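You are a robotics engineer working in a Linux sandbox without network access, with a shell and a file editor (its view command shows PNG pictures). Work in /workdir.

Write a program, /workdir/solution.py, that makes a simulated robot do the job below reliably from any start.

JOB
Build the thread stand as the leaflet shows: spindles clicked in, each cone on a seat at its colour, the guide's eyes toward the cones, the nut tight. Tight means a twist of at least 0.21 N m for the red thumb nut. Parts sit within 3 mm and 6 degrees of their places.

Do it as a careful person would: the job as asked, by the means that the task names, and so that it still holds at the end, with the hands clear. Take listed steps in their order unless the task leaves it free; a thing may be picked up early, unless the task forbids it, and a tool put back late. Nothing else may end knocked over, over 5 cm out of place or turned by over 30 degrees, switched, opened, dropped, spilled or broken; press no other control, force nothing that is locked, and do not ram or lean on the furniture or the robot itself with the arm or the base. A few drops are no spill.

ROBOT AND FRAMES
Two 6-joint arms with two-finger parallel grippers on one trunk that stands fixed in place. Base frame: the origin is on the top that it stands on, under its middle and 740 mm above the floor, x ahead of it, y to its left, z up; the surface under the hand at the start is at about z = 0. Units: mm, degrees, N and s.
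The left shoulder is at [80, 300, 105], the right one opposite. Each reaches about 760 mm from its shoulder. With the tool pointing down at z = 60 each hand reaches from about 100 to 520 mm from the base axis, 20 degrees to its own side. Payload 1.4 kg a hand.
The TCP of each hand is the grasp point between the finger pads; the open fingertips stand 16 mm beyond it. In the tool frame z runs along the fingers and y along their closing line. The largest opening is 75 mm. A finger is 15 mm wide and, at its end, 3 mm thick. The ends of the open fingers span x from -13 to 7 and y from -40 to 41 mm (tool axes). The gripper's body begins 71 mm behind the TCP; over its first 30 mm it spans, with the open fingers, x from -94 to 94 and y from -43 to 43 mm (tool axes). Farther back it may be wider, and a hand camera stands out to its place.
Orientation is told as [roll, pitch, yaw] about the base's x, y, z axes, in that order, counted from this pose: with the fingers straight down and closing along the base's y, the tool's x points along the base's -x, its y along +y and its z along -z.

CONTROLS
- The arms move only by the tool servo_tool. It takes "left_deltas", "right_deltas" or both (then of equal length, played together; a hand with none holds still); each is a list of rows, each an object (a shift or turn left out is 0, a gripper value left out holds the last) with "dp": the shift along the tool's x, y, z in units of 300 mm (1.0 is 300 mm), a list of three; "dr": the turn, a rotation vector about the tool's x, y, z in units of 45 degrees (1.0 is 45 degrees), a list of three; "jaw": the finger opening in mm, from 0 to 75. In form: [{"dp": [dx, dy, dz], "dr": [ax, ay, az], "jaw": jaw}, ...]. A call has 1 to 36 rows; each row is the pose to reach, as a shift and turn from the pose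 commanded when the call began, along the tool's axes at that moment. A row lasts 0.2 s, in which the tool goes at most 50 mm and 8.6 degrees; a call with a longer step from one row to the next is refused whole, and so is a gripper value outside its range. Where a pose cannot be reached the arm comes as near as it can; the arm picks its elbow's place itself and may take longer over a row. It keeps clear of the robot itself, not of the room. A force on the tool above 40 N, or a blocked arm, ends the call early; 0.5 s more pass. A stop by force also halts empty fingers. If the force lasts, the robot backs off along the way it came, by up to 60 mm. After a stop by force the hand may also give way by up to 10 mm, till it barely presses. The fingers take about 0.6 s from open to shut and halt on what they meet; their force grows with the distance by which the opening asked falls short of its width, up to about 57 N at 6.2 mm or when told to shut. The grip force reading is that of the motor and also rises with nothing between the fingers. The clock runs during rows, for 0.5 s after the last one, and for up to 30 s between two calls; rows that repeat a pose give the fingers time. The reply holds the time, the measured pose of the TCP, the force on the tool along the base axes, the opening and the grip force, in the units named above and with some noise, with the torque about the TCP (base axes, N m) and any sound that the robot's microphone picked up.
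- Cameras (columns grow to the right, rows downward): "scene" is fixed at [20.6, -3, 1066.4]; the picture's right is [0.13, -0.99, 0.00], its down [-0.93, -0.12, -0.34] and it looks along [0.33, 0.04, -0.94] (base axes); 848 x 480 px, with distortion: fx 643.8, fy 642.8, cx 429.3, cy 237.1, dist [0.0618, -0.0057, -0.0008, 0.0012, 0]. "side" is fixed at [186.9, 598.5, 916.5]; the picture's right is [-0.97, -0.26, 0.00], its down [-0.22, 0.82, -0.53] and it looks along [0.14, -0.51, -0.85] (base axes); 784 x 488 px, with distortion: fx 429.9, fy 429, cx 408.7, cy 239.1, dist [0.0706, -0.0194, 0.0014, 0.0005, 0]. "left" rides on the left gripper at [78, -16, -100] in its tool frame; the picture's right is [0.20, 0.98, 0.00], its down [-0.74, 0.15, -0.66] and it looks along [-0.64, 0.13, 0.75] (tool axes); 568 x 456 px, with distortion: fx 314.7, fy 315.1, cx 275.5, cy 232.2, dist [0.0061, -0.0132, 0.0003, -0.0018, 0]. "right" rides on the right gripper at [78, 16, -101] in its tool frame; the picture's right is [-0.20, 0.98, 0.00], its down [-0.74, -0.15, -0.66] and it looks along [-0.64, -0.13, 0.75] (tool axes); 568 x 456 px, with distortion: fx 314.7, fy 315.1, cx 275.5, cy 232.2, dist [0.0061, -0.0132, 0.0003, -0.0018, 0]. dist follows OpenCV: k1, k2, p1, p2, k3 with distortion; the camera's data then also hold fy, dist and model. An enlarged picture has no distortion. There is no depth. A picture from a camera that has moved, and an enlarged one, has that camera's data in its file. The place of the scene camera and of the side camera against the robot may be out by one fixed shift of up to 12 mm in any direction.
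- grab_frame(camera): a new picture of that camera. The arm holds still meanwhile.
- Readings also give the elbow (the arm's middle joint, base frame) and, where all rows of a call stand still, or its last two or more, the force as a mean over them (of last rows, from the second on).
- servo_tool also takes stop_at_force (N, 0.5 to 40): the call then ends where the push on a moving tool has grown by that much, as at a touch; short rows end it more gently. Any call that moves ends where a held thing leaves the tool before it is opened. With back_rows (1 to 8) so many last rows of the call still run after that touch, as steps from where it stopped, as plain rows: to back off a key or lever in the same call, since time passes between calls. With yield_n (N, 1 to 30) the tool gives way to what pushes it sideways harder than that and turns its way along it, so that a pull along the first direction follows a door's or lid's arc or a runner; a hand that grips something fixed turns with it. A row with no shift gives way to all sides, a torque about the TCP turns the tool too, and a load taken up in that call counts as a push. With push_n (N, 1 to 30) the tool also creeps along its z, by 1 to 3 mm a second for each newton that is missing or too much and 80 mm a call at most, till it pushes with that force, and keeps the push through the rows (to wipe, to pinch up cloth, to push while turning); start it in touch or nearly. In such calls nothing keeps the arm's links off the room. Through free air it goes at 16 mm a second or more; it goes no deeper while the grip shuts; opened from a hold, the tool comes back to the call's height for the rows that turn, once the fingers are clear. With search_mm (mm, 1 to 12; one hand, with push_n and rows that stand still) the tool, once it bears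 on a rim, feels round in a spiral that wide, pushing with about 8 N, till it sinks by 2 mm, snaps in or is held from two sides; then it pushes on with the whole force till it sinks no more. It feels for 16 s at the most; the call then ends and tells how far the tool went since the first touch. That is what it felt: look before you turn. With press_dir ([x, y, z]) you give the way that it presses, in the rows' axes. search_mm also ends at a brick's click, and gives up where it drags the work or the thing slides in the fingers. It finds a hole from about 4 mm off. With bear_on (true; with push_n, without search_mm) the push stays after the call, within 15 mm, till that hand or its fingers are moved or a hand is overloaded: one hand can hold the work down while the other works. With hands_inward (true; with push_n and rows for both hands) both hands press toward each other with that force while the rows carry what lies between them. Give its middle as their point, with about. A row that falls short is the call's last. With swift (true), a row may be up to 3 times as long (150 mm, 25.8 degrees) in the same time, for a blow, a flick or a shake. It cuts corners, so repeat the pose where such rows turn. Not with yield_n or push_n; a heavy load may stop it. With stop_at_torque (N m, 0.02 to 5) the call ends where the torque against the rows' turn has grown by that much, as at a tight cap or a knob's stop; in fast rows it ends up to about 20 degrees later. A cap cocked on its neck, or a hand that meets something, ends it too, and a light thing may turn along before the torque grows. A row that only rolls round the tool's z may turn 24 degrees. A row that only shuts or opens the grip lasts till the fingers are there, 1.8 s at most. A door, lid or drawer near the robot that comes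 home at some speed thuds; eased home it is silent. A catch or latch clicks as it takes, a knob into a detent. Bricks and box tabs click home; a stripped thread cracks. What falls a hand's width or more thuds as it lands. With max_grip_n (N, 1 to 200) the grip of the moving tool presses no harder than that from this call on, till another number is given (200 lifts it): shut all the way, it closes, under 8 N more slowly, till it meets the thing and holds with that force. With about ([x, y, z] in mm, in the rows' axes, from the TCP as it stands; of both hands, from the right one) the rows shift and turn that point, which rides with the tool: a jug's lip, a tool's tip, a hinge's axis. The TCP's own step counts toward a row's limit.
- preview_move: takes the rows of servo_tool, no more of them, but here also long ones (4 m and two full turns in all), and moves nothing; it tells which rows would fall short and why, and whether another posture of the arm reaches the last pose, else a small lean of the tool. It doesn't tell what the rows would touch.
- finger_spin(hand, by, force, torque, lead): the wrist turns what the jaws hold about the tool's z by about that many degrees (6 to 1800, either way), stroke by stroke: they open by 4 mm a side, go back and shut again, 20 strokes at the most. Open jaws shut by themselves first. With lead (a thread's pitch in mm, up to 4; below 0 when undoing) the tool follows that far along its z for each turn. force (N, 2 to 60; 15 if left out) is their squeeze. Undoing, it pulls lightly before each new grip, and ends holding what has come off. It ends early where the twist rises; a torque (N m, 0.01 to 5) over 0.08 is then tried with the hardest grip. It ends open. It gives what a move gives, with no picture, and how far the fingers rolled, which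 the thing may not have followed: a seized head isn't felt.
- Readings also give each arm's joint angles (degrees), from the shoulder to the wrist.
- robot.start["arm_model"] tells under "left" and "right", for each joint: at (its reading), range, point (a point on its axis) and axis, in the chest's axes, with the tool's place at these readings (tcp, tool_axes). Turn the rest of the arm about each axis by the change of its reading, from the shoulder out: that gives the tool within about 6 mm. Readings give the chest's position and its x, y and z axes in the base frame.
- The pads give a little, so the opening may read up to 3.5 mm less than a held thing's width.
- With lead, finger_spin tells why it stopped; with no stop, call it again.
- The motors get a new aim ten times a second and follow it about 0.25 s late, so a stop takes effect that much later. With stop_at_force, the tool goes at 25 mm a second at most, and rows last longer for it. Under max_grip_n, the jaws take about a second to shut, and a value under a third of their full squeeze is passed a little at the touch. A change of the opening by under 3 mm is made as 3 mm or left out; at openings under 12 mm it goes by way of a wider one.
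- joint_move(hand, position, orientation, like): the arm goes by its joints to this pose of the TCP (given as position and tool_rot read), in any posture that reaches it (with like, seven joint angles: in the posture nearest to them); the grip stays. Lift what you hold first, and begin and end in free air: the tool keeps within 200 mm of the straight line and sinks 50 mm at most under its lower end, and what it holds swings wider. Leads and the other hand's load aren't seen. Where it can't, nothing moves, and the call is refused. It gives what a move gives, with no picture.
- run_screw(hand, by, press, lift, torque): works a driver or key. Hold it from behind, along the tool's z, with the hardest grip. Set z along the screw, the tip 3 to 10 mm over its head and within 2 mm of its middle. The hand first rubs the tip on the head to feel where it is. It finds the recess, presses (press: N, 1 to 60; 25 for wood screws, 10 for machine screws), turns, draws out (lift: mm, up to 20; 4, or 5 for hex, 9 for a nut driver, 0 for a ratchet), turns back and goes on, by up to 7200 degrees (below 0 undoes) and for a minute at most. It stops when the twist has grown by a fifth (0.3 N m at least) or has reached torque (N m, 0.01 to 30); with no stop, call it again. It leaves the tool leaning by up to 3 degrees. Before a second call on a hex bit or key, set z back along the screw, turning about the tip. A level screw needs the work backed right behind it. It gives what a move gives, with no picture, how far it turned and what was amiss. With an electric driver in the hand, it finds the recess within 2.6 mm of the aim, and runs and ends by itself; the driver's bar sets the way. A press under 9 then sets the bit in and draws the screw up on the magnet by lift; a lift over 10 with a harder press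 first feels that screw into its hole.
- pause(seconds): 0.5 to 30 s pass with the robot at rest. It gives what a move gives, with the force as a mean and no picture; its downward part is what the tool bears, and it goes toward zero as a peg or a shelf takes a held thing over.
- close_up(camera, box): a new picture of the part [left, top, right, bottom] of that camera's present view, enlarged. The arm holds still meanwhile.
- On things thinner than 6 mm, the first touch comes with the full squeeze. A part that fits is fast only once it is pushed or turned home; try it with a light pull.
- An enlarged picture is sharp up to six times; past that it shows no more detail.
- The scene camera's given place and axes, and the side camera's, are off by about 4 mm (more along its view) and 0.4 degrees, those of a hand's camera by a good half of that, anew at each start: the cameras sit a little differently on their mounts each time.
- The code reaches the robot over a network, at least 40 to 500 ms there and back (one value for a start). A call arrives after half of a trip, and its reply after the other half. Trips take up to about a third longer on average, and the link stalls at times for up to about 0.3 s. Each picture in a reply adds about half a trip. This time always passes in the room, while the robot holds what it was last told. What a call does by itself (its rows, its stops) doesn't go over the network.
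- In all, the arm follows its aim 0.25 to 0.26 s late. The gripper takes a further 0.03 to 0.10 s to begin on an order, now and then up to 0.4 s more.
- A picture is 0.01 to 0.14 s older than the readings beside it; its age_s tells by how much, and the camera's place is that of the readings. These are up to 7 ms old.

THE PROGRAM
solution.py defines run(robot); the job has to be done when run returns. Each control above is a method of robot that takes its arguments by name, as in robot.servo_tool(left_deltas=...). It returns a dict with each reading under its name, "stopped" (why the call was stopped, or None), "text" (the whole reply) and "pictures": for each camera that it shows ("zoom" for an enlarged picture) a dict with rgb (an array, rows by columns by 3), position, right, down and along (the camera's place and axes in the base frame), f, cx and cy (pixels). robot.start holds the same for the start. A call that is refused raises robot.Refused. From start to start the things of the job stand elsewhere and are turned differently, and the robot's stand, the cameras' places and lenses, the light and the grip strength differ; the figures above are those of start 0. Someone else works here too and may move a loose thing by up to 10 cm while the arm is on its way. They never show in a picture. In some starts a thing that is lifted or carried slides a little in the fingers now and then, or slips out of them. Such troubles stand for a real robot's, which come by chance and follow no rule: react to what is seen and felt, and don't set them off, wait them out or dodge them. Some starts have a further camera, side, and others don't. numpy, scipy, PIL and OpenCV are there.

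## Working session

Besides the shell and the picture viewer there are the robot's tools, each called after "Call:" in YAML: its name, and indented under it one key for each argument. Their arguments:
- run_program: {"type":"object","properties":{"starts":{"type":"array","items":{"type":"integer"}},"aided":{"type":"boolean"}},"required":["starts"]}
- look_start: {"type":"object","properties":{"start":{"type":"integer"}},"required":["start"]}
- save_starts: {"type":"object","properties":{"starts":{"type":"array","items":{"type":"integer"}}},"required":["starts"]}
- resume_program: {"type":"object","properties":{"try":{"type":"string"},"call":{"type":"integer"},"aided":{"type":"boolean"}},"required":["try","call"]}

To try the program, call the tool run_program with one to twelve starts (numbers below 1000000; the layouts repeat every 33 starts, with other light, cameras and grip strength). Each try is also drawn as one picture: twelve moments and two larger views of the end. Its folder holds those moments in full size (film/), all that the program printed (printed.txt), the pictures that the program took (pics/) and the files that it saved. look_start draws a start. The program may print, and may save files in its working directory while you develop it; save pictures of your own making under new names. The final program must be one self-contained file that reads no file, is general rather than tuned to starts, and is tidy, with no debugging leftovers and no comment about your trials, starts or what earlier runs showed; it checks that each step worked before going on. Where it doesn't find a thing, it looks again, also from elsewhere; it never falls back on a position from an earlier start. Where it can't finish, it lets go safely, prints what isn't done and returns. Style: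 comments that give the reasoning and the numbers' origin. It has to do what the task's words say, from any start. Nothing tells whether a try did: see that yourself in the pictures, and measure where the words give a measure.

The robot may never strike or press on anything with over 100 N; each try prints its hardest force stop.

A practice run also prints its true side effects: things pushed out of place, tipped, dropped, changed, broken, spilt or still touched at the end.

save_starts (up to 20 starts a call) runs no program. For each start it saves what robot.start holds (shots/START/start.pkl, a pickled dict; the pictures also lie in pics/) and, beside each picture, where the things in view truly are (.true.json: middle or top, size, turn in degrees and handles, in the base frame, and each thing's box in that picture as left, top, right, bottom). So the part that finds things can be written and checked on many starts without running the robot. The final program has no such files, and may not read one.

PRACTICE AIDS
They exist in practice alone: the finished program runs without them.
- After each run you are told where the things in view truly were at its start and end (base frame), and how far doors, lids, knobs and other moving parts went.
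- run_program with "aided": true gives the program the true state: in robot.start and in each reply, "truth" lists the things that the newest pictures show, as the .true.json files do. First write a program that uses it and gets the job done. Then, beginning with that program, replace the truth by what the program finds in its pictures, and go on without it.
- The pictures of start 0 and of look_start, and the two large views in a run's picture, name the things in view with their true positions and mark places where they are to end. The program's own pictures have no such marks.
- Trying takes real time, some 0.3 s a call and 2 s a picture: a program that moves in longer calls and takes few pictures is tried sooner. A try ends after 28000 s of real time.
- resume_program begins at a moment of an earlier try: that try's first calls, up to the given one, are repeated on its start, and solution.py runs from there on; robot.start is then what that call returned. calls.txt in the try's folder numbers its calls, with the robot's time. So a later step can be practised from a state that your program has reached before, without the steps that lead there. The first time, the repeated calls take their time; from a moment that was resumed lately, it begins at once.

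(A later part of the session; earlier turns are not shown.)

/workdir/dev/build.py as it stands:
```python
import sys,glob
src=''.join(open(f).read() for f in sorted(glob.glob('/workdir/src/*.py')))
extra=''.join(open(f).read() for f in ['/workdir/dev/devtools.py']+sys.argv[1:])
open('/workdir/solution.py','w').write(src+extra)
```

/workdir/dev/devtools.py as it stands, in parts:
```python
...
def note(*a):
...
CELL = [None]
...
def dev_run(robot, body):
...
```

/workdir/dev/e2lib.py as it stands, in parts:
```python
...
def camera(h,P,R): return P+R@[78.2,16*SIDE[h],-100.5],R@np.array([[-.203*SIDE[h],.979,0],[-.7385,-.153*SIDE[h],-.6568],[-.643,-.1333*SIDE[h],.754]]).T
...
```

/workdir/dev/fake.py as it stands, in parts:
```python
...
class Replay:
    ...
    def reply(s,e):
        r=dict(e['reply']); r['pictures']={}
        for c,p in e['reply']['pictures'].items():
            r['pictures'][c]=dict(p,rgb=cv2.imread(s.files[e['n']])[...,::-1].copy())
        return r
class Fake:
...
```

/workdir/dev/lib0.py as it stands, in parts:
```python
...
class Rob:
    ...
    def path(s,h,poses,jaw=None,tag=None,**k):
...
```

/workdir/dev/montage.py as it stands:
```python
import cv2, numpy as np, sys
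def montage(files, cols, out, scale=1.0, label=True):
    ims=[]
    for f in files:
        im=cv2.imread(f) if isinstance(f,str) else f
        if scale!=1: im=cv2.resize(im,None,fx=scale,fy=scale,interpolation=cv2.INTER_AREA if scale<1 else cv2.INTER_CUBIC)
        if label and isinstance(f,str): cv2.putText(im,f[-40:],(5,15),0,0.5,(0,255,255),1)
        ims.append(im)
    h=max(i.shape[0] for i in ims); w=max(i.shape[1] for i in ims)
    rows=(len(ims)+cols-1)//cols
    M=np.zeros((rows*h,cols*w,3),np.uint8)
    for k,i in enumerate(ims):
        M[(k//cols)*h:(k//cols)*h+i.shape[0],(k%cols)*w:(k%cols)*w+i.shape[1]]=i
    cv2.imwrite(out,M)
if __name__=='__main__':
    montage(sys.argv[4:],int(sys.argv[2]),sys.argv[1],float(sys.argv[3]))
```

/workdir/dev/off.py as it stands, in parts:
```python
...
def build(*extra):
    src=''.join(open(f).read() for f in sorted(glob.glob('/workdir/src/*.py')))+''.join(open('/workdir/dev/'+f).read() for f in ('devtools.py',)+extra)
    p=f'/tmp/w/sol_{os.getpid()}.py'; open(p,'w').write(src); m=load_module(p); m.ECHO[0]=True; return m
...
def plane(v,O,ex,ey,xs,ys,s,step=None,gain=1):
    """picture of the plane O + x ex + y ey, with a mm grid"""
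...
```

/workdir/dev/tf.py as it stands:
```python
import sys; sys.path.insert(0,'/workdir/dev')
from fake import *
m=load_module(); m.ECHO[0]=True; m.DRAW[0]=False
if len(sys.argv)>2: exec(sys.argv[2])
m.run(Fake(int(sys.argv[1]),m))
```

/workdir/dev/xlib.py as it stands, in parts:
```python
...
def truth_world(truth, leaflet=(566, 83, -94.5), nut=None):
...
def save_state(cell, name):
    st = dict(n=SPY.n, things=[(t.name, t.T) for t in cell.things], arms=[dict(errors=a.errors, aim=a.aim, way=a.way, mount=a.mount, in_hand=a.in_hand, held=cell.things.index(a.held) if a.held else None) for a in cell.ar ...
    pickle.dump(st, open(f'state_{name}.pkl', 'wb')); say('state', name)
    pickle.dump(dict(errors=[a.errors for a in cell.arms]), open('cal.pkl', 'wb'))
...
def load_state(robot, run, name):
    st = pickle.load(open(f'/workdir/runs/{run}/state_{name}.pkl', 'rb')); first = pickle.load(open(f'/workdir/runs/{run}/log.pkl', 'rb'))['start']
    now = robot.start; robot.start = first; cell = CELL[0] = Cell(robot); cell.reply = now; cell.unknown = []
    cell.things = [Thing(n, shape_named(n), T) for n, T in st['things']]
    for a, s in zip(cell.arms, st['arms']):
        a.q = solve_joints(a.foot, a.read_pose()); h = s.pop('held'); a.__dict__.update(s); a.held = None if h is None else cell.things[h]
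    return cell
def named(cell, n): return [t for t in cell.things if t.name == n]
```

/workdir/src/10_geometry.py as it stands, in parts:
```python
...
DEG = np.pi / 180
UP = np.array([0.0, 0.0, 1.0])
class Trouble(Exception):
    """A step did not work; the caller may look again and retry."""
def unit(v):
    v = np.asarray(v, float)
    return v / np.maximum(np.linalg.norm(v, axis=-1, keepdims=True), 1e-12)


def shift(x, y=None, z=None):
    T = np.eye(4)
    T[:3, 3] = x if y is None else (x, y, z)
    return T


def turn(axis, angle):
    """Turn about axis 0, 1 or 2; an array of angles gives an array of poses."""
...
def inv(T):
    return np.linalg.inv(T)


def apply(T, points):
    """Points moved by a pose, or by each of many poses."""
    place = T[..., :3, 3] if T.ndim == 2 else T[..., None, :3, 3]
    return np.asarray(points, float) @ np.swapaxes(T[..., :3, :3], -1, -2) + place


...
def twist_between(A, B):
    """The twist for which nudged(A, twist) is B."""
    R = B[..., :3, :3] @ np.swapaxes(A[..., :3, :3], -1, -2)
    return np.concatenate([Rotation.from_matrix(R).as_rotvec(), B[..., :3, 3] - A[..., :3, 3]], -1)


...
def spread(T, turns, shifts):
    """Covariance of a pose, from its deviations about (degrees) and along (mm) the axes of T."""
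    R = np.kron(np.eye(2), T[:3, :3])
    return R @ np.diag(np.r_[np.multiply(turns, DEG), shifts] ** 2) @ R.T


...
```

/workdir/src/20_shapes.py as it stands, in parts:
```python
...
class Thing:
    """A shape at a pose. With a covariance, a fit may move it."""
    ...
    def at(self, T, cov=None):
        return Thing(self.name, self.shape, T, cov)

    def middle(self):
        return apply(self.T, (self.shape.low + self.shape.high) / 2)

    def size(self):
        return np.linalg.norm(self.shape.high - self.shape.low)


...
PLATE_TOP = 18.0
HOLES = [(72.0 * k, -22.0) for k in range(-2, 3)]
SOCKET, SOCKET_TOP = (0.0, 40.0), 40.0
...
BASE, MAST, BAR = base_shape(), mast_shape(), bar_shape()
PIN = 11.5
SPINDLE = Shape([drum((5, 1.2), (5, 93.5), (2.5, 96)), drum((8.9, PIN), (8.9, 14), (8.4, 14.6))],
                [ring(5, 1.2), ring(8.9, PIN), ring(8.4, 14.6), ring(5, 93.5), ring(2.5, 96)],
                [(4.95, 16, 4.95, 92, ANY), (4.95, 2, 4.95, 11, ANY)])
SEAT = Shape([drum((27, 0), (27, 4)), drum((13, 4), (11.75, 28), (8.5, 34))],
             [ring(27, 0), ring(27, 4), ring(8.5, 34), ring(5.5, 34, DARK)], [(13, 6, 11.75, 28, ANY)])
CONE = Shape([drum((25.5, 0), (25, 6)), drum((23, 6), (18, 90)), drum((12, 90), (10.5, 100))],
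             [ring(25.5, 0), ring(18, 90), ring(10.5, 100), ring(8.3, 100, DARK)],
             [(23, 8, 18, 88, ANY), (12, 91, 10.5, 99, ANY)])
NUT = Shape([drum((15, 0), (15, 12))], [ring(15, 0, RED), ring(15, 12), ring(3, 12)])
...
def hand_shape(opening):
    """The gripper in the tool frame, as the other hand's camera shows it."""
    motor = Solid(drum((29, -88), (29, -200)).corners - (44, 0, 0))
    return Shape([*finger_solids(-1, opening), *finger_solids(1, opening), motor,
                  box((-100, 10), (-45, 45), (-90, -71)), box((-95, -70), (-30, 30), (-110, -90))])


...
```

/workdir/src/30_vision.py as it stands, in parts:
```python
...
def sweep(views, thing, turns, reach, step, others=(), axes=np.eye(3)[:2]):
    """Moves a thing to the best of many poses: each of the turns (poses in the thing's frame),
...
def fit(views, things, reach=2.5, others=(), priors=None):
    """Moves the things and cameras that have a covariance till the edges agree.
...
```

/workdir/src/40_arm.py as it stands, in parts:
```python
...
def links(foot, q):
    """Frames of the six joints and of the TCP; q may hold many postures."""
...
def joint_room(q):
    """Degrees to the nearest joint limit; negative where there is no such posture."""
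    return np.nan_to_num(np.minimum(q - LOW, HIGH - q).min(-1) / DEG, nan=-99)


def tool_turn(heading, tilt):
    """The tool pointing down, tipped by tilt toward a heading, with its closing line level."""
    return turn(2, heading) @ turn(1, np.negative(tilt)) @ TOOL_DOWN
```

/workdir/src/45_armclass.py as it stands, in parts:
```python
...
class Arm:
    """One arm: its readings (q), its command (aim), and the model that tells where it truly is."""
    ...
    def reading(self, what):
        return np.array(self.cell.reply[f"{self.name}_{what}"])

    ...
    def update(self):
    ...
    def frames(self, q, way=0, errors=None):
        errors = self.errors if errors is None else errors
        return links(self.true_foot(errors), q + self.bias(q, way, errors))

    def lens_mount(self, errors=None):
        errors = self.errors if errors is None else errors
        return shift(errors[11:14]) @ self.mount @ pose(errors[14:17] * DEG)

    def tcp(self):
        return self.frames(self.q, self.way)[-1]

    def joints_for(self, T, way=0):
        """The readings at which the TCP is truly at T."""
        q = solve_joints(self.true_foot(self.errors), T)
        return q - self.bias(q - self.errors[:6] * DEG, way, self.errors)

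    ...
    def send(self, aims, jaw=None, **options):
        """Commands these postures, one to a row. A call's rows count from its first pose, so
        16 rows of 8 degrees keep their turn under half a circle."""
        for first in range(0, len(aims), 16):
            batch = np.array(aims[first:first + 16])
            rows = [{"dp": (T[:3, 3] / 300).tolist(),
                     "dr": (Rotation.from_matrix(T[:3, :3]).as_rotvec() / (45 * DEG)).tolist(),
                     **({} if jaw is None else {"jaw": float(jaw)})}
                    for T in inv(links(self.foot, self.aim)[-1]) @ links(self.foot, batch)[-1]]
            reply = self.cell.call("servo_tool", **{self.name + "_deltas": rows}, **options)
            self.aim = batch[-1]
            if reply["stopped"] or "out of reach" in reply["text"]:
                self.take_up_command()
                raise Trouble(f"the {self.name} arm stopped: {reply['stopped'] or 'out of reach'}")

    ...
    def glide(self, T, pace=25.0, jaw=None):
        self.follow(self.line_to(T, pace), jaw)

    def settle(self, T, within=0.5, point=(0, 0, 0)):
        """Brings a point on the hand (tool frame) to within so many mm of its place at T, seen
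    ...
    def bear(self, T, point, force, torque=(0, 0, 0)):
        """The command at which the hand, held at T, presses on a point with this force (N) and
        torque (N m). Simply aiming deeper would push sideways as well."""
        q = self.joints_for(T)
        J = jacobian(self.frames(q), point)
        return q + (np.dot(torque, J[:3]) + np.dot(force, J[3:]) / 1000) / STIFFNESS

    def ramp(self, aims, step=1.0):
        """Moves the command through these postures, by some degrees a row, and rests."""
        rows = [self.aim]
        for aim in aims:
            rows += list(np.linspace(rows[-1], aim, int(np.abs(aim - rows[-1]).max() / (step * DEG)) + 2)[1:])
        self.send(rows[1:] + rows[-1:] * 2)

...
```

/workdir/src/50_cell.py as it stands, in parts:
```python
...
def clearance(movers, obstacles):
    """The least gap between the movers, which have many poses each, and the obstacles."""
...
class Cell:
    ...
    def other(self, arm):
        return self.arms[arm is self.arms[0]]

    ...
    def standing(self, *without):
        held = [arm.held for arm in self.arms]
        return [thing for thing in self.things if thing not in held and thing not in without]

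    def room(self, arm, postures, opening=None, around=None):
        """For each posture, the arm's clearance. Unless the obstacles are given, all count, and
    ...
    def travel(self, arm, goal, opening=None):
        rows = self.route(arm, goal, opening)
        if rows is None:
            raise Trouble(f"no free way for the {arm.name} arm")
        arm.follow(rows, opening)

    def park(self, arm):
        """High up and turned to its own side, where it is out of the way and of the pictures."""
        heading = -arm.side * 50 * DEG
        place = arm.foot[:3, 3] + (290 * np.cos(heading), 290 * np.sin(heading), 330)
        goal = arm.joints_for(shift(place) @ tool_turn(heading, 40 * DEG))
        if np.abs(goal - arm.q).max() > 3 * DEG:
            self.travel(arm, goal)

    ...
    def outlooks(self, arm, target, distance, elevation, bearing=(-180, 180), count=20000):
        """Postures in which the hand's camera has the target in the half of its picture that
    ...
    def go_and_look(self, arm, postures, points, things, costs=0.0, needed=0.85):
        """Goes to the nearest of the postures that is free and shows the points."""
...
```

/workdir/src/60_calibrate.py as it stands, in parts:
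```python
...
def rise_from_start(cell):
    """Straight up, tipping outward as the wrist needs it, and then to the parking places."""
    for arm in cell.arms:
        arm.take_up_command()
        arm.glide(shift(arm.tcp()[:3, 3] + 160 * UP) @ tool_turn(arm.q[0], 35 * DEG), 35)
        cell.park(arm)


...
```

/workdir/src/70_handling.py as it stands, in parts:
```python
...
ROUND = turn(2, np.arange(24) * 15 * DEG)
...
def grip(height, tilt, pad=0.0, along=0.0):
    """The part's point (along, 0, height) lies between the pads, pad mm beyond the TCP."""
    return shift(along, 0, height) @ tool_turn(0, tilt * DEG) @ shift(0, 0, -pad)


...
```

```bash
cd /tmp/w; python3 - <<'EOF'
import sys; sys.path.insert(0,'/workdir/dev')
from off import *
m=build('xlib.py')
for n,p in ((10,(141,-366)),(30,(155,-349))):
    F=Fake(n,m); c=m.Cell(F); c.unknown=[]; c.things=m.truth_world(F.start['truth']); a=c.arms[1]
    part=min(m.named(c,'seat'),key=lambda t:np.hypot(*(t.T[:2,3]-p)))
    for t in (-30,-15,0,10,20,30):
        tools=part.T@m.ROUND@m.grip(19,t,6); q=a.joints_for(tools); sl=m.joint_room(q); k=np.flatnonzero(sl>0)
        if len(k):
            g=c.room(a,q[k],42,c.standing(part)); i=np.argmax(g); print(n,t,len(k),'best gap',g[i].round(1),np.degrees(q[k[i]]),g.round())
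# distance of all parts to feet
for n in range(33):
    if n==5: continue
    F=Fake(n,m); T=m.truth_world(F.start['truth']); 
    d=[(round(min(np.hypot(*(t.T[:2,3]-(60,y))) for y in(-300,300))),t.name[:4]) for t in T if t.name not in('spindle','rack','leaflet')]; d.sort(); print(n,d[:2],d[-1],end='; ')
EOF
```

```text
10 -30 22 best gap 17.7 [-48.32   9.3  131.6   68.26  -3.84   6.66] [ 12.   6.   4.   6.   4.  -8. -18. -34. -51. -51. -51. -39. -22. -10.   1.  12.  18.  18.  18.  18.  16.  17.]
10 -15 22 best gap 13.3 [-66.98 -14.14 144.28  61.73  -8.37  33.11] [-13. -13.  -6.   6.  -4.  -7. -18. -34. -51. -52. -51. -39. -22. -10.  -5.   2.  13.   6.   2. -10. -11. -11.]
10 0 19 best gap -0.2 [-22.85 -29.37 148.49  60.18   0.03 -41.85] [-32. -21.  -0.  -6.  -5.  -9. -18. -33. -39. -21. -10.  -5.  -7.  -1.  -0. -15. -27. -32. -31.]
10 10 17 best gap -2.5 [-44.09 -38.47 151.09  59.17   6.65  41.47] [-42. -17.  -9. -10.  -5.  -9. -18. -21. -10.  -6.  -9. -10.  -2. -21. -31. -50. -48.]
10 20 15 best gap -5.9 [-48.77 -37.02 150.57  68.58 -19.82 -98.26] [-38. -11. -17. -10.  -6.  -9. -11.  -6.  -7. -16. -14. -21. -43. -47. -49.]
10 30 12 best gap -6.4 [ -64.18  -30.01  149.51   72.67  -27.4  -116.31] [-28. -22. -21. -10.  -6.  -9. -18. -23. -21. -46. -46. -50.]
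30 -30 22 best gap 17.7 [-29.82  10.26 130.45  68.65  -1.09   1.89] [ 18.  18.  18.  18.  18.  15.   9.   4.  -0.  -7.  -4. -13. -28. -48. -54. -51. -41. -22. -10.   0.  12.  18.]
30 -15 22 best gap 13.7 [-55.94 -14.35 144.4   61.51  -8.81  35.12] [ 10.   4.  -6. -11. -11. -14. -14.  -7.   8.  -0.  -5. -14. -29. -46. -54. -51. -41. -23. -10.  -4.   3.  14.]
30 0 18 best gap 4.8 [-41.21 -27.5  147.59  59.2   -0.02  35.79] [  5. -14. -21. -32. -31. -32. -25.  -3.  -3.  -4.  -5. -13. -28. -23. -10.  -4.  -5.  -1.]
30 10 16 best gap -2.1 [-32.34 -37.73 150.82  59.02   7.    44.22] [ -2. -15. -30. -48. -48. -48. -22.  -5.  -8.  -2.  -5. -14. -10.  -4.  -5.  -8.]
30 20 14 best gap -3.8 [-18.1  -34.78 149.78  69.32  19.4  104.76] [-13. -16. -40. -48. -50. -44. -16. -14. -10.  -4.  -5.  -4.  -5. -13.]
30 30 12 best gap -3.9 [ -52.23  -30.65  149.69   71.59  -28.02 -113.05] [-21. -19. -40. -47. -51. -34. -20. -20.  -9.  -4.  -5. -14.]
0 [(139, 'seat'), (184, 'blac')] (444, 'bar'); 1 [(160, 'seat'), (223, 'yell')] (507, 'bar'); 2 [(121, 'seat'), (200, 'yell')] (521, 'bar'); 3 [(191, 'seat'), (198, 'seat')] (529, 'mast'); 4 [(100, 'seat'), (127, 'teal')] (536, 'bar'); 6 [(125, 'teal'), (135, 'seat')] (476, 'mast'); 7 [(152, 'seat'), (162, 'blac')] (518, 'bar'); 8 [(172, 'seat'), (228, 'teal')] (529, 'mast'); 9 [(107, 'teal'), (141, 'seat')] (561, 'bar'); 10 [(104, 'seat'), (183, 'yell')] (456, 'bar'); 11 [(134, 'teal'), (275, 'seat')] (529, 'mast'); 12 [(134, 'seat'), (193, 'teal')] (523, 'mast'); 13 [(149, 'seat'), (171, 'blac')] (488, 'seat'); 14 [(101, 'seat'), (178, 'seat')] (529, 'mast'); 15 [(104, 'seat'), (146, 'blac')] (476, 'mast'); 16 [(151, 'seat'), (154, 'blac')] (476, 'mast'); 17 [(135, 'seat'), (208, 'teal')] (529, 'mast'); 18 [(114, 'teal'), (142, 'seat')] (466, 'bar');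 19 [(121, 'seat'), (174, 'blac')] (493, 'bar'); 20 [(145, 'teal'), (196, 'seat')] (501, 'mast'); 21 [(109, 'seat'), (117, 'blac')] (478, 'bar'); 22 [(167, 'teal'), (201, 'base')] (552, 'bar'); 23 [(136, 'seat'), (158, 'seat')] (456, 'mast'); 24 [(120, 'seat'), (154, 'teal')] (529, 'mast'); 25 [(135, 'seat'), (216, 'seat')] (533, 'bar'); 26 [(188, 'seat'), (224, 'seat')] (478, 'bar'); 27 [(123, 'teal'), (129, 'yell')] (480, 'bar'); 28 [(157, 'seat'), (182, 'teal')] (573, 'bar'); 29 [(126, 'seat'), (132, 'seat')] (458, 'bar'); 30 [(107, 'seat'), (136, 'seat')] (425, 'mast'); 31 [(117, 'seat'), (160, 'blac')] (476, 'mast'); 32 [(104, 'seat'), (150, 'yell')] (440, 'mast'); 
```

```bash
cd /workdir; python3 - <<'EOF'
import cv2,numpy as np
a=cv2.imread('shots/10/pics/000_scene.png'); b=cv2.imread('shots/10/pics/000_side.png'); print(a.shape,b.shape)
H=max(a.shape[0],b.shape[0]); cv2.imwrite('dev/m1.png',np.hstack([np.pad(x,((0,H-x.shape[0]),(0,0),(0,0))) for x in (a,b)]))
EOF
```

```text
(480, 848, 3) (488, 784, 3)
```

View /workdir/dev/m1.png

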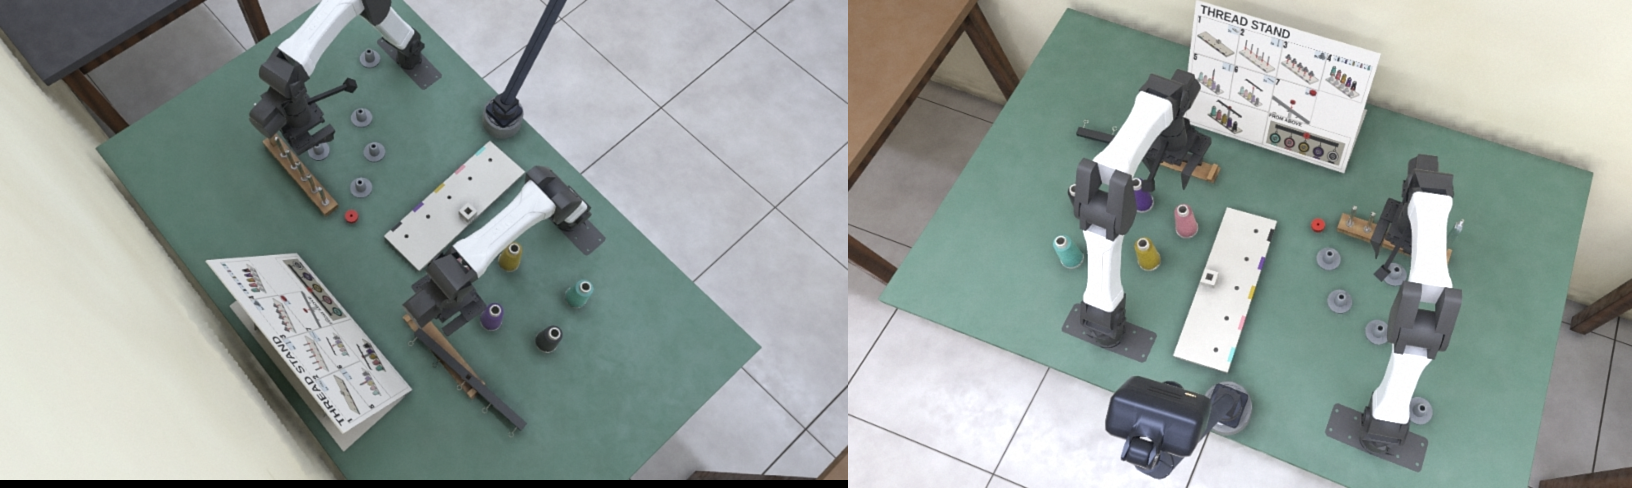

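```bash
cd /workdir; cat > src/70_handling.py <<'EOF'


# ----------------------------------------------------------------------------------------------
# Handling. A grip is the tool's pose in the part's frame. The hand comes and goes along its own
# axis, which keeps the part in its camera's view, and it lifts and lowers straight up and down.
# ----------------------------------------------------------------------------------------------
class Lost(Trouble):
    """A part is not where it was seen last."""


Kind = collections.namedtuple("Kind", "grips turns width opening force")
Move = collections.namedtuple("Move", "cost arm grip spin")
ROUND = turn(2, np.arange(24) * 15 * DEG)
SQUARE = turn(2, np.arange(4) * np.pi / 2)
KEYED = np.eye(4)[None]


def grip(height, tilt, pad=0.0):
    """The part's axis passes between the pads at this height, pad mm beyond the TCP."""
    return shift(0, 0, height) @ tool_turn(0, tilt * DEG) @ shift(0, 0, -pad)


def tip_grip(tilt):
    """For flat parts: the fingertips' lowest corner stays 2 mm above the part's underside."""
    return grip(2 + 6 * np.cos(tilt * DEG) + 6.5 * abs(np.sin(tilt * DEG)), tilt, 9)


# Grips come with a cost. The wrist cannot point the tool straight down above z = 180, so tall
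# work needs a tilt. At 10 degrees the wrist lies over the TCP, which suits a hard push. The bar
# is taken between two of its eyes. Cones and seats are hollow, so they get a light grip.
KINDS = {
    SPINDLE: Kind([(abs(t - 10) / 15, grip(78, t)) for t in (10, 20, 0, 30, 40, 50, 60)], ROUND, 10, 26, 60),
    SEAT: Kind([(abs(t - 10) / 25, grip(20, t, 6)) for t in (10, 20, 0, 30, 40, -15, -30, 55)], ROUND, 25, 42, 25),
    CONE: Kind([(abs(t - 25) / 30, grip(72, t, 4)) for t in (25, 15, 35, 45, 0, 55, -15, -30)], ROUND, 39, 58, 18),
    MAST: Kind([(abs(t - 30) / 30 + (135 - h) / 40, grip(h, t))
                for h in (135, 105) for t in (30, 20, 40, 10, 50, 0, 60)], SQUARE, 14, 32, 60),
    BAR: Kind([(abs(t - 20) / 30, shift(x, 0, 0) @ turn(2, flip) @ tip_grip(t))
               for t in (20, 30, 10, 0, -15, -25) for x in (-30, 30) for flip in (0, np.pi)], KEYED, 18, 34, 60),
    NUT: Kind([(abs(t - 25) / 15, tip_grip(t)) for t in (25, 32, 18)], ROUND, 30, 46, 40),
}


def stance(cell, arm, kind, tools, rise, around):
    """Of several tool poses, the one that is best to come to, to leave, and to rise from by so
    many mm: its cost and its index."""
    ways = np.stack([tools @ shift(0, 0, -40), tools @ shift(0, 0, -20), tools,
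                     shift(UP * rise / 2) @ tools, shift(UP * rise) @ tools], 1)
    q = arm.joints_for(ways)
    slack = joint_room(q).min(1)
    # A straight wrist is the most exact, and postures near a limit leave no room to correct.
    costs = np.where(slack > 3, (q[:, 2, 4] / 0.7) ** 2 + (q[:, 2, 5] / 1.8) ** 2
                     + np.maximum(10 - slack, 0) / 7, np.inf)
    best = (np.inf, None)
    for k in np.argsort(costs):
        if costs[k] >= best[0]:
            break
        gap = min(cell.room(arm, q[k, :3], kind.opening, around).min(),
                  cell.room(arm, q[k, 3:], kind.width, around).min())
        cost = costs[k] + (max(15 - gap, 0) / 6) ** 2
        if gap > 2.5 and cost < best[0]:
            best = (cost, k)
    return best


def plan(cell, part, goal, rise, start=None):
    """The best arm and grip to take the part to a goal pose that is entered from rise mm above.
    A round or square part may arrive spun about its own axis."""
    kind, around = KINDS[part.shape], cell.standing(part)
    start = part.T if start is None else start
    best = Move(np.inf, None, None, None)
    for arm in cell.arms:
        for cost, G in kind.grips:
            if cost < best.cost:
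                pick_cost, i = stance(cell, arm, kind, start @ kind.turns @ G, 30, around)
                if cost + pick_cost < best.cost:
                    place_cost, j = stance(cell, arm, kind, goal @ kind.turns @ G, rise, around)
                    if cost + pick_cost + place_cost < best.cost:
                        best = Move(cost + pick_cost + place_cost, arm, kind.turns[i] @ G,
                                    kind.turns[j] @ inv(kind.turns[i]))
    return best


def free_length(arm, T, way, longest):
    """How far, up to longest mm, the tool can go from T along a direction."""
    lengths = np.arange(0, longest + 1, 5)
    poses = np.array([shift(way * length) @ T for length in lengths])
    blocked = np.flatnonzero(joint_room(arm.joints_for(poses)) < 2)
    return lengths[max(blocked[0] - 1, 0)] if len(blocked) else lengths[-1]


def clear_of(part, T):
    """How far back along its axis the tool must be for even shut fingers to clear the part."""
    backs = np.arange(10, 130, 5)
    hands = Thing("hand", hand_shape(0), np.array([T @ shift(0, 0, -back) for back in backs]))
    return backs[np.argmax(clearance([hands], [part]) > 8)]


def inspect(cell, arm, part, reach):
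    """Measures a standing part with the hand's camera."""
    view = cell.view(arm, part.middle(), min(0.8 * part.size(), 200) + 2 * reach + 20)
    seen, others = part.at(part.T), cell.standing(part)
    sweep([view], seen, [np.eye(4)], reach, 1.5, others)
    # Its height is free by 1.5 mm, to take up what the arm's model misses here.
    seen.cov = spread(seen.T, (0.4, 0.4, 0.01 if KINDS[part.shape].turns is ROUND else 3), (5, 5, 1.5))
    fit([view], [seen], 2.5, others, {seen: part.T})
    note("inspect", [view], [seen], twist_between(part.T, seen.T))
    if seen.support < 0.55 or seen.seen < 25:
        raise Lost(f"the {part.name} is not where it was")
    part.T = seen.T


def take_hold(cell, arm, part, G):
    """Comes up to the part, looking as it comes, and shuts the fingers on it."""
    kind, T = KINDS[part.shape], part.T @ G
    near = clear_of(part, T)
    far = free_length(arm, T, -T[:3, 2], near + 40)
    cell.travel(arm, arm.joints_for(T @ shift(0, 0, -far)), kind.opening)
    inspect(cell, arm, part, 12)
    if far > near + 10:
        arm.glide(part.T @ G @ shift(0, 0, -near))
        inspect(cell, arm, part, 4)
    T = part.T @ G
    arm.glide(T, 12)
    arm.settle(T, 1.0)
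    note("at grip", twist_between(T, arm.tcp()))
    before = arm.tcp()
    arm.jaws(0, 6, max_grip_n=kind.force)
    note("shut", arm.reading("gripper_width"), arm.reading("gripper_force"), twist_between(T, arm.tcp()))
    # The pads give, so the opening may read 3.5 mm under the part's width.
    if not kind.width - 5 < arm.reading("gripper_width") < kind.width + 3:
        arm.jaws(kind.opening)
        arm.glide(T @ shift(0, 0, -far))
        raise Lost(f"the fingers missed the {part.name}")
    # Shutting brings the part's middle between the pads.
    in_hand = inv(arm.tcp()) @ part.T
    arm.held, arm.in_hand = part, shift(0, -apply(in_hand, (0, 0, G[2, 3]))[1], 0) @ in_hand


def pick(cell, part, move):
    arm = move.arm
    take_hold(cell, arm, part, move.grip)
    arm.glide(shift(UP * free_length(arm, arm.tcp(), UP, 60)) @ arm.tcp(), 12)
    note("lifted", arm.reading("gripper_width"), arm.reading("contact_force"))


def let_go(cell, arm):
    """Takes the strain out of the arm, so that it does not spring, then opens and draws back."""
    part = arm.held
    arm.ramp([arm.q])
    arm.jaws(KINDS[part.shape].opening)
    arm.held, T = None, arm.tcp()
    back = free_length(arm, T, -T[:3, 2], clear_of(part, T) + 15)
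    arm.glide(T @ shift(0, 0, -back), 15)


def watch(cell, arm, point):
    """Brings the other arm's camera to see the point from the side of this arm's camera."""
    watcher = cell.other(arm)
    sight = (arm.tcp() @ arm.lens_mount())[:3, 3] - point
    postures = cell.outlooks(watcher, point, (200, 520), (12, 50))
    across = (watcher.frames(postures)[-1] @ watcher.lens_mount())[:, :3, 3] - point
    alike = np.abs(unit(across[:, :2]) @ unit(sight[:2]))
    costs = 4 * alike ** 2 + np.linalg.norm(across, axis=1) / 100
    points = point + np.array(list(itertools.product((-12, 12), (-12, 12), (2, 25))))
    blockers = [*cell.standing(), *arm.body()]
    return [watcher] if cell.go_and_look(watcher, postures, points, blockers, costs, 1.0) else []


def loose_in_hand(part, tool):
    """Between flat pads a part can slide and swing, but hardly leave their plane."""
    lever = np.eye(6)
    lever[3:, :3] = np.cross(np.eye(3), part.T[:3, 3] - tool[:3, 3]).T
    return lever @ spread(tool, (0.7, 2, 1), (2, 0.8, 2)) @ lever.T


def sight_work(cell, eyes, target, point, width, search):
    """Measures the held part and its target in the same pictures. Their distance from each other
    is then exact, whatever the arms' models miss. Returns the target as the first eye has it."""
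    arm, others = eyes[0], cell.standing(target)
    part, tool, seen = arm.held, arm.tcp(), target.at(target.T)
    views = [cell.view(eye, point, width) for eye in eyes]
    sweep(views[:1], seen, [np.eye(4)], 5, 0.7, [part, *others])
    for view in views[1:]:
        there = seen.at(seen.T)
        sweep([view], there, [np.eye(4)], 5, 0.7, [part, *others], view.camera.T[:3, :2].T)
        view.camera.T = seen.T @ inv(there.T) @ view.camera.T
        view.camera.cov = spread(view.camera.T, [0.15] * 3, [1.5] * 3)
    seen.cov = spread(seen.T, (0.3, 0.3, 0.5), (2.5, 2.5, 1.5))
    fit(views, [seen], 1.5, [part, *others], {seen: target.T})
    swings = inv(arm.in_hand) @ turn(1, np.arange(-search, search + 0.1, 0.75) * DEG) @ arm.in_hand
    before = part.T
    sweep(views, part, swings, search, 0.7, [seen, *others], tool[:3, [0, 2]].T)
    part.cov = loose_in_hand(part, tool)
    fit(views, [part, seen], 1.2, others, {seen: target.T, part: before})
    note("work", views, [part, seen], twist_between(before, part.T), twist_between(target.T, seen.T))
    arm.in_hand = inv(tool) @ part.T
    return seen
EOF
cat > src/80_fitting.py <<'EOF'


# ----------------------------------------------------------------------------------------------
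# Fitting. A site is a part's final pose in its target's frame, and how deep it goes in.
# ----------------------------------------------------------------------------------------------
Site = collections.namedtuple("Site", "target pose depth")


def tool_for(arm, goal, height):
    """The tool's pose that has the held part so high over its goal."""
    return shift(UP * height) @ goal @ inv(arm.in_hand)


def offset(arm, goal):
    return arm.held.T[:3, 3] - goal[:3, 3]


def push(arm, goal, force, height=None):
    """Presses on the held part's foot with a force (N) while it stands upright over its goal."""
    height = offset(arm, goal)[2] if height is None else height
    arm.ramp([arm.bear(tool_for(arm, goal, height), goal[:3, 3] + UP * height, force)])


def line_up(cell, eyes, site, widths, within):
    """Brings the part to hang 4 mm over its site. Returns its goal as the carrying arm has it."""
    arm = eyes[0]
    for look, width in enumerate(widths):
        mouth = apply(site.target.T @ site.pose, UP * site.depth)
        seen = sight_work(cell, eyes, site.target, (mouth + arm.held.middle()) / 2 if look == 0 else mouth + 12 * UP,
                          width, 6 if look == 0 else 1.5)
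        goal = seen.T @ site.pose
        T = tool_for(arm, goal, site.depth + 4)
        if look == 0:
            arm.glide(T, 10)
        arm.settle(T, within, arm.in_hand[:3, 3])
        note("lined up", twist_between(T @ arm.in_hand, arm.held.T))
    return goal


def enter(arm, goal, rim, deep=5.0):
    """Lowers the part some mm past a rim. If it lands on the rim, it is drawn toward the middle
    under a light push, harder each time, till it drops in."""
    arm.glide(tool_for(arm, goal, rim - deep), 3)
    for step in range(9):
        off = offset(arm, goal)
        note("enter", off - UP * rim, arm.reading("contact_force"))
        if off[2] < rim - deep / 2:
            return
        down = 2 + 0.5 * step
        push(arm, goal, -down * (UP + min(0.2 * step, 1.2) * unit(off * (1, 1, 0))), off[2] - 1)
    raise Trouble(f"the {arm.held.name} does not go in")


def lower(arm, goal):
    """Slides the part down to its goal, 20 mm at a time, and presses it there lightly."""
    while offset(arm, goal)[2] > 4:
        before = offset(arm, goal)[2]
        arm.glide(tool_for(arm, goal, max(before - 20, 0)), 7)
        note("lower", offset(arm, goal), arm.reading("contact_force"))
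        if offset(arm, goal)[2] > before - 2:
            break
    push(arm, goal, -4 * UP)
    note("down", twist_between(goal, arm.held.T), arm.reading("contact_force"))


def click_home(arm, goal):
    """Pushes harder step by step till the click is heard; push fits take up to 25 N."""
    for force in range(10, 38, 4):
        push(arm, goal, -force * UP, 1)
        note("press", force, twist_between(goal, arm.held.T), arm.reading("mean force"))
        if "heard" in arm.cell.reply["text"]:
            push(arm, goal, -2 * UP, 0)
            return
    push(arm, goal, -2 * UP, 0)
    raise Trouble("the spindle does not click")


def install(cell, part, site, move):
    arm = move.arm
    site = site._replace(pose=site.pose @ move.spin)
    pick(cell, part, move)
    goal = site.target.T @ site.pose
    cell.travel(arm, arm.joints_for(tool_for(arm, goal, site.depth + 20)))
    close = part.shape not in (SEAT, CONE)
    eyes = [arm] + (watch(cell, arm, goal[:3, 3] + UP * site.depth) if close else [])
    goal = line_up(cell, eyes, site, (150, 90) if close else (260,), 0.5 if close else 1.0)
    enter(arm, goal, site.depth, 5 if close else 10)
    if part.shape is SPINDLE:
        click_home(arm, goal)
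    else:
        lower(arm, goal)
    let_go(cell, arm)
    part.T = site.target.T @ site.pose
    for eye in eyes:
        note("after", [cell.view(eye, part.middle(), part.size() + 30)], [part])
    if eyes[1:]:
        cell.park(eyes[1])
EOF
cat > dev/x6.py <<'EOF'
def body(robot):
    if type(robot.r).__name__ == "Fake": cell = CELL[0] = Cell(robot); cell.things = truth_world(robot.start['truth'], nut=(468, -50, 0)); rise_from_start(cell); cell.unknown = []
    else: cell = load_state(robot, '010_start0', 'cal')
    base = cell.things[0]
    def do(part, site):
        move = plan(cell, part, site.target.T @ site.pose, site.depth + 20); note('PLAN', part.name, move.cost, move.arm.name, move.arm.joints_for(part.T @ move.grip) / DEG)
        cell.park(cell.other(move.arm)); install(cell, part, site, move)
    for part, h in zip(named(cell, 'spindle'), HOLES[:3]): do(part, Site(base, shift(*h, PLATE_TOP - PIN), PIN))
    save_state(cell, 'spindles')
    for part, h in zip(named(cell, 'seat'), HOLES[:2]): do(part, Site(base, shift(*h, PLATE_TOP), 84.5))
    save_state(cell, 'seats')
    for c, h in zip(('teal', 'pink'), HOLES): do(named(cell, c + ' cone')[0], Site(base, shift(*h, PLATE_TOP + 4), 80.5))
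    save_state(cell, 'cones')
    do(named(cell, 'mast')[0], Site(base, shift(*SOCKET, 18), 22))
    save_state(cell, 'mast')
def run(robot): dev_run(robot, body)
EOF
cat > dev/fakepatch.py <<'EOF'
def _insp(cell,arm,part,reach): pass
m.inspect=_insp
_j=m.Arm.jaws
def jaws(s,opening,rows=4,**k):
    _j(s,opening if opening>0 or 'max_grip_n' not in k else W[0],rows)
W=[10]; m.Arm.jaws=jaws
_p=m.take_hold
def take_hold(cell,arm,part,G): W[0]=m.KINDS[part.shape].width; _p(cell,arm,part,G)
m.take_hold=take_hold
_sw=m.sight_work
def sight_work(cell,eyes,target,point,width,search):
    keep=eyes[0].in_hand; _sw(cell,eyes,target,point,width,search); eyes[0].in_hand=keep; eyes[0].update(); return target
m.sight_work=sight_work
_c=m.click_home
def click_home(arm,goal):
    arm.cell.robot.r.state['text']='heard: snap'; _c(arm,goal); arm.cell.robot.r.state['text']=''
m.click_home=click_home
EOF
python3 - <<'EOF'
p='/workdir/src/45_armclass.py'; s=open(p).read()
old=s[s.index('        """Commands these postures'):s.index('        for first in range(0, len(aims), 16)')]
s=s.replace(old,'''        """Commands these postures, one to a row. A call's rows count from its first pose, so
        16 rows of 8 degrees keep their turn under half a circle."""
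        path = np.vstack([self.aim, aims])
        poses = links(self.foot, path)[-1]
        steps = np.linalg.norm(twist_between(poses[:-1], poses[1:]).reshape(-1, 2, 3), axis=2)
        parts = (steps / (8.3 * DEG, 48)).max(1).astype(int) + 1
        aims = [aim for a, b, n in zip(path, path[1:], parts) for aim in np.linspace(a, b, n + 1)[1:]]
''')
open(p,'w').write(s)
p='/workdir/dev/xlib.py'; s=open(p).read()
s=s.replace("h = s.pop('held');","h = s.pop('held'); s.pop('load', 0);")
open(p,'w').write(s)
EOF
python3 dev/build.py dev/xlib.py dev/x6.py; cd /tmp/w; time python3 /workdir/dev/tf.py 0 "exec(open('/workdir/dev/fakepatch.py').read())" | grep -E "PLAN|Trace|Error|Trouble|calls|File" | cut -c1-200
```

```text
[6] PLAN spindle 1.52 right [14.04 18.49 92.39 38.46  6.97 12.22]
[36] Traceback (most recent call last):
  File "/workdir/solution.py", line 1414, in dev_run
  File "/workdir/solution.py", line 1457, in body
  File "/workdir/solution.py", line 1456, in do
  File "/workdir/solution.py", line 1349, in install
  File "<string>", line 16, in click_home
  File "/workdir/solution.py", line 1330, in click_home
  File "/workdir/solution.py", line 622, in reading
KeyError: 'right_mean force'
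  File "/workdir/solution.py", line 1456, in do
  File "/workdir/solution.py", line 1349, in install
  File "<string>", line 16, in click_home
  File "/workdir/solution.py", line 1330, in click_home
  File "/workdir/solution.py", line 622, in reading
KeyError: 'right_mean force'
calls 36 clock 51 real 2 cpu 3
real	0m3.987s
user	0m3.556s
sys	0m0.258s
```

```bash
cd /workdir; sed -i 's/arm.reading("mean force")/arm.reading("contact_force")/' src/80_fitting.py; cat > dev/dry.sh <<'EOF'
#!/bin/bash
# dry.sh xN.py [start]
cd /workdir; python3 dev/build.py dev/xlib.py dev/$1; cd /tmp/w
python3 /workdir/dev/tf.py ${2:-0} "exec(open('/workdir/dev/fakepatch.py').read())" > dry.txt 2>&1
grep -E "PLAN|calls" dry.txt | cut -c1-160; grep -A30 -m1 Traceback dry.txt | grep -vE '^\s+(\^|~)' | head -24 | cut -c1-200
EOF
chmod +x dev/dry.sh; dev/dry.sh x6.py
```

```text
[6] PLAN spindle 1.52 right [14.04 18.49 92.39 38.46  6.97 12.22]
[44] PLAN spindle 0.86 right [ 7.92 26.1  79.14 54.83  7.66 21.67]
[81] PLAN spindle 0.24 right [  1.92  35.26  64.3   69.31  -2.25 -12.88]
[119] PLAN seat 2.20 left [-77.59  58.31  37.98  62.21  -2.25  -6.2 ]
[150] PLAN seat 2.28 right [ 19.78 -19.26 142.41  37.25   7.3   20.58]
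[175] PLAN teal cone 0.00 left [ 32.    -2.06 117.74  38.2   -1.69  -3.62]
[201] PLAN pink cone 0.09 left [  0.63  -7.03 122.34  38.75   3.22   6.92]
[225] PLAN mast 0.49 right [-16.84  19.34  78.65  51.66  -8.34 -14.69]
calls 266 clock 386 real 17 cpu 17
```

Call:
resume_program:
  try: "010_start0"
  call: 64
  aided: true

```text
start 0: the program ran to its end; ended at 458 s after 160 calls; force stops 0; side effects: none; picture: runs/014_start0/film.png
truly, at the start (base frame, mm): thread stand base middle [357.0, 2.0, 20.0], turned -89.0 degrees; grey cone seat middle [178.0, -227.0, 17.0], turned 94.0 degrees; teal thread cone middle [331.0, 472.0, 50.0], turned -114.0 degrees; grey cone seat middle [260.0, -235.0, 17.0], turned -137.0 degrees; pink thread cone middle [358.0, 299.0, 50.0], turned -67.0 degrees; grey cone seat middle [232.0, -405.0, 17.0], turned 169.0 degrees; yellow thread cone middle [191.0, 31.0, 50.0], turned 11.0 degrees; grey cone seat middle [435.0, -250.0, 17.0], turned 90.0 degrees; purple thread cone middle [332.0, 385.0, 50.0], turned 79.0 degrees; grey cone seat middle [328.0, -360.0, 17.0], turned 111.0 degrees; black thread cone middle [240.0, 336.0, 50.0], turned -149.0 degrees; square mast middle [485.0, -415.0, 104.0], turned -90.0 degrees; thread guide bar middle [487.0, 250.0, 20.0], turned -90.0 degrees; steel spindle middle [485.0, -205.0, 57.0], turned 90.0 degrees; steel spindle middle [485.0, -247.0, 57.0], turned 90.0 degrees; steel spindle middle [485.0, -289.0, 57.0], turned 90.0 degrees
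truly, at the end (base frame, mm): thread stand base middle [357.0, 2.0, 20.0], turned -89.0 degrees; grey cone seat middle [331.0, 146.0, 38.0], turned 137.0 degrees; teal thread cone middle [331.0, 472.0, 50.0], turned -114.0 degrees; grey cone seat middle [333.0, 73.0, 38.0], turned -74.0 degrees; pink thread cone middle [358.0, 299.0, 50.0], turned -67.0 degrees; grey cone seat middle [232.0, -405.0, 17.0], turned 169.0 degrees; yellow thread cone middle [191.0, 31.0, 50.0], turned 11.0 degrees; grey cone seat middle [435.0, -250.0, 17.0], turned 90.0 degrees; purple thread cone middle [332.0, 385.0, 50.0], turned 79.0 degrees; grey cone seat middle [328.0, -360.0, 17.0], turned 111.0 degrees; black thread cone middle [240.0, 336.0, 50.0], turned -149.0 degrees; square mast middle [485.0, -415.0, 104.0], turned -90.0 degrees; thread guide bar middle [487.0, 250.0, 20.0], turned -90.0 degrees; steel spindle middle [332.0, 145.0, 55.0], turned 151.0 degrees; steel spindle middle [333.0, 73.0, 55.0], turned 151.0 degrees; steel spindle middle [335.0, 1.0, 55.0], turned 121.0 degrees
r c, h in zip(('teal', 'pink'), HOLES): do(named(cell, c + ' cone')[0], Site(base, shift(*h, PLATE_TOP + 4), 80.5))
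                                              ~~^^^^^^^^^^^^^^^^^^^^^^^^^^^^^^^^^^^^^^^^^^^^^^^^^^^^^^^^^^^^^^^^^^^^^^^^^
  File "solution.py", line 1456, in do
    cell.park(cell.other(move.arm)); install(cell, part, site, move)
                                     ~~~~~~~^^^^^^^^^^^^^^^^^^^^^^^^
  File "solution.py", line 1341, in install
    pick(cell, part, move)
    ~~~~^^^^^^^^^^^^^^^^^^
  File "solution.py", line 1204, in pick
    take_hold(cell, arm, part, move.grip)
    ~~~~~~~~~^^^^^^^^^^^^^^^^^^^^^^^^^^^^
  File "solution.py", line 1181, in take_hold
    inspect(cell, arm, part, 12)
    ~~~~~~~^^^^^^^^^^^^^^^^^^^^^
  File "solution.py", line 1171, in inspect
    raise Lost(f"the {part.name} is not where it was")
<run_path>.Lost: the teal cone is not where it was

calls 160 clock 458 real 253 cpu 13
```

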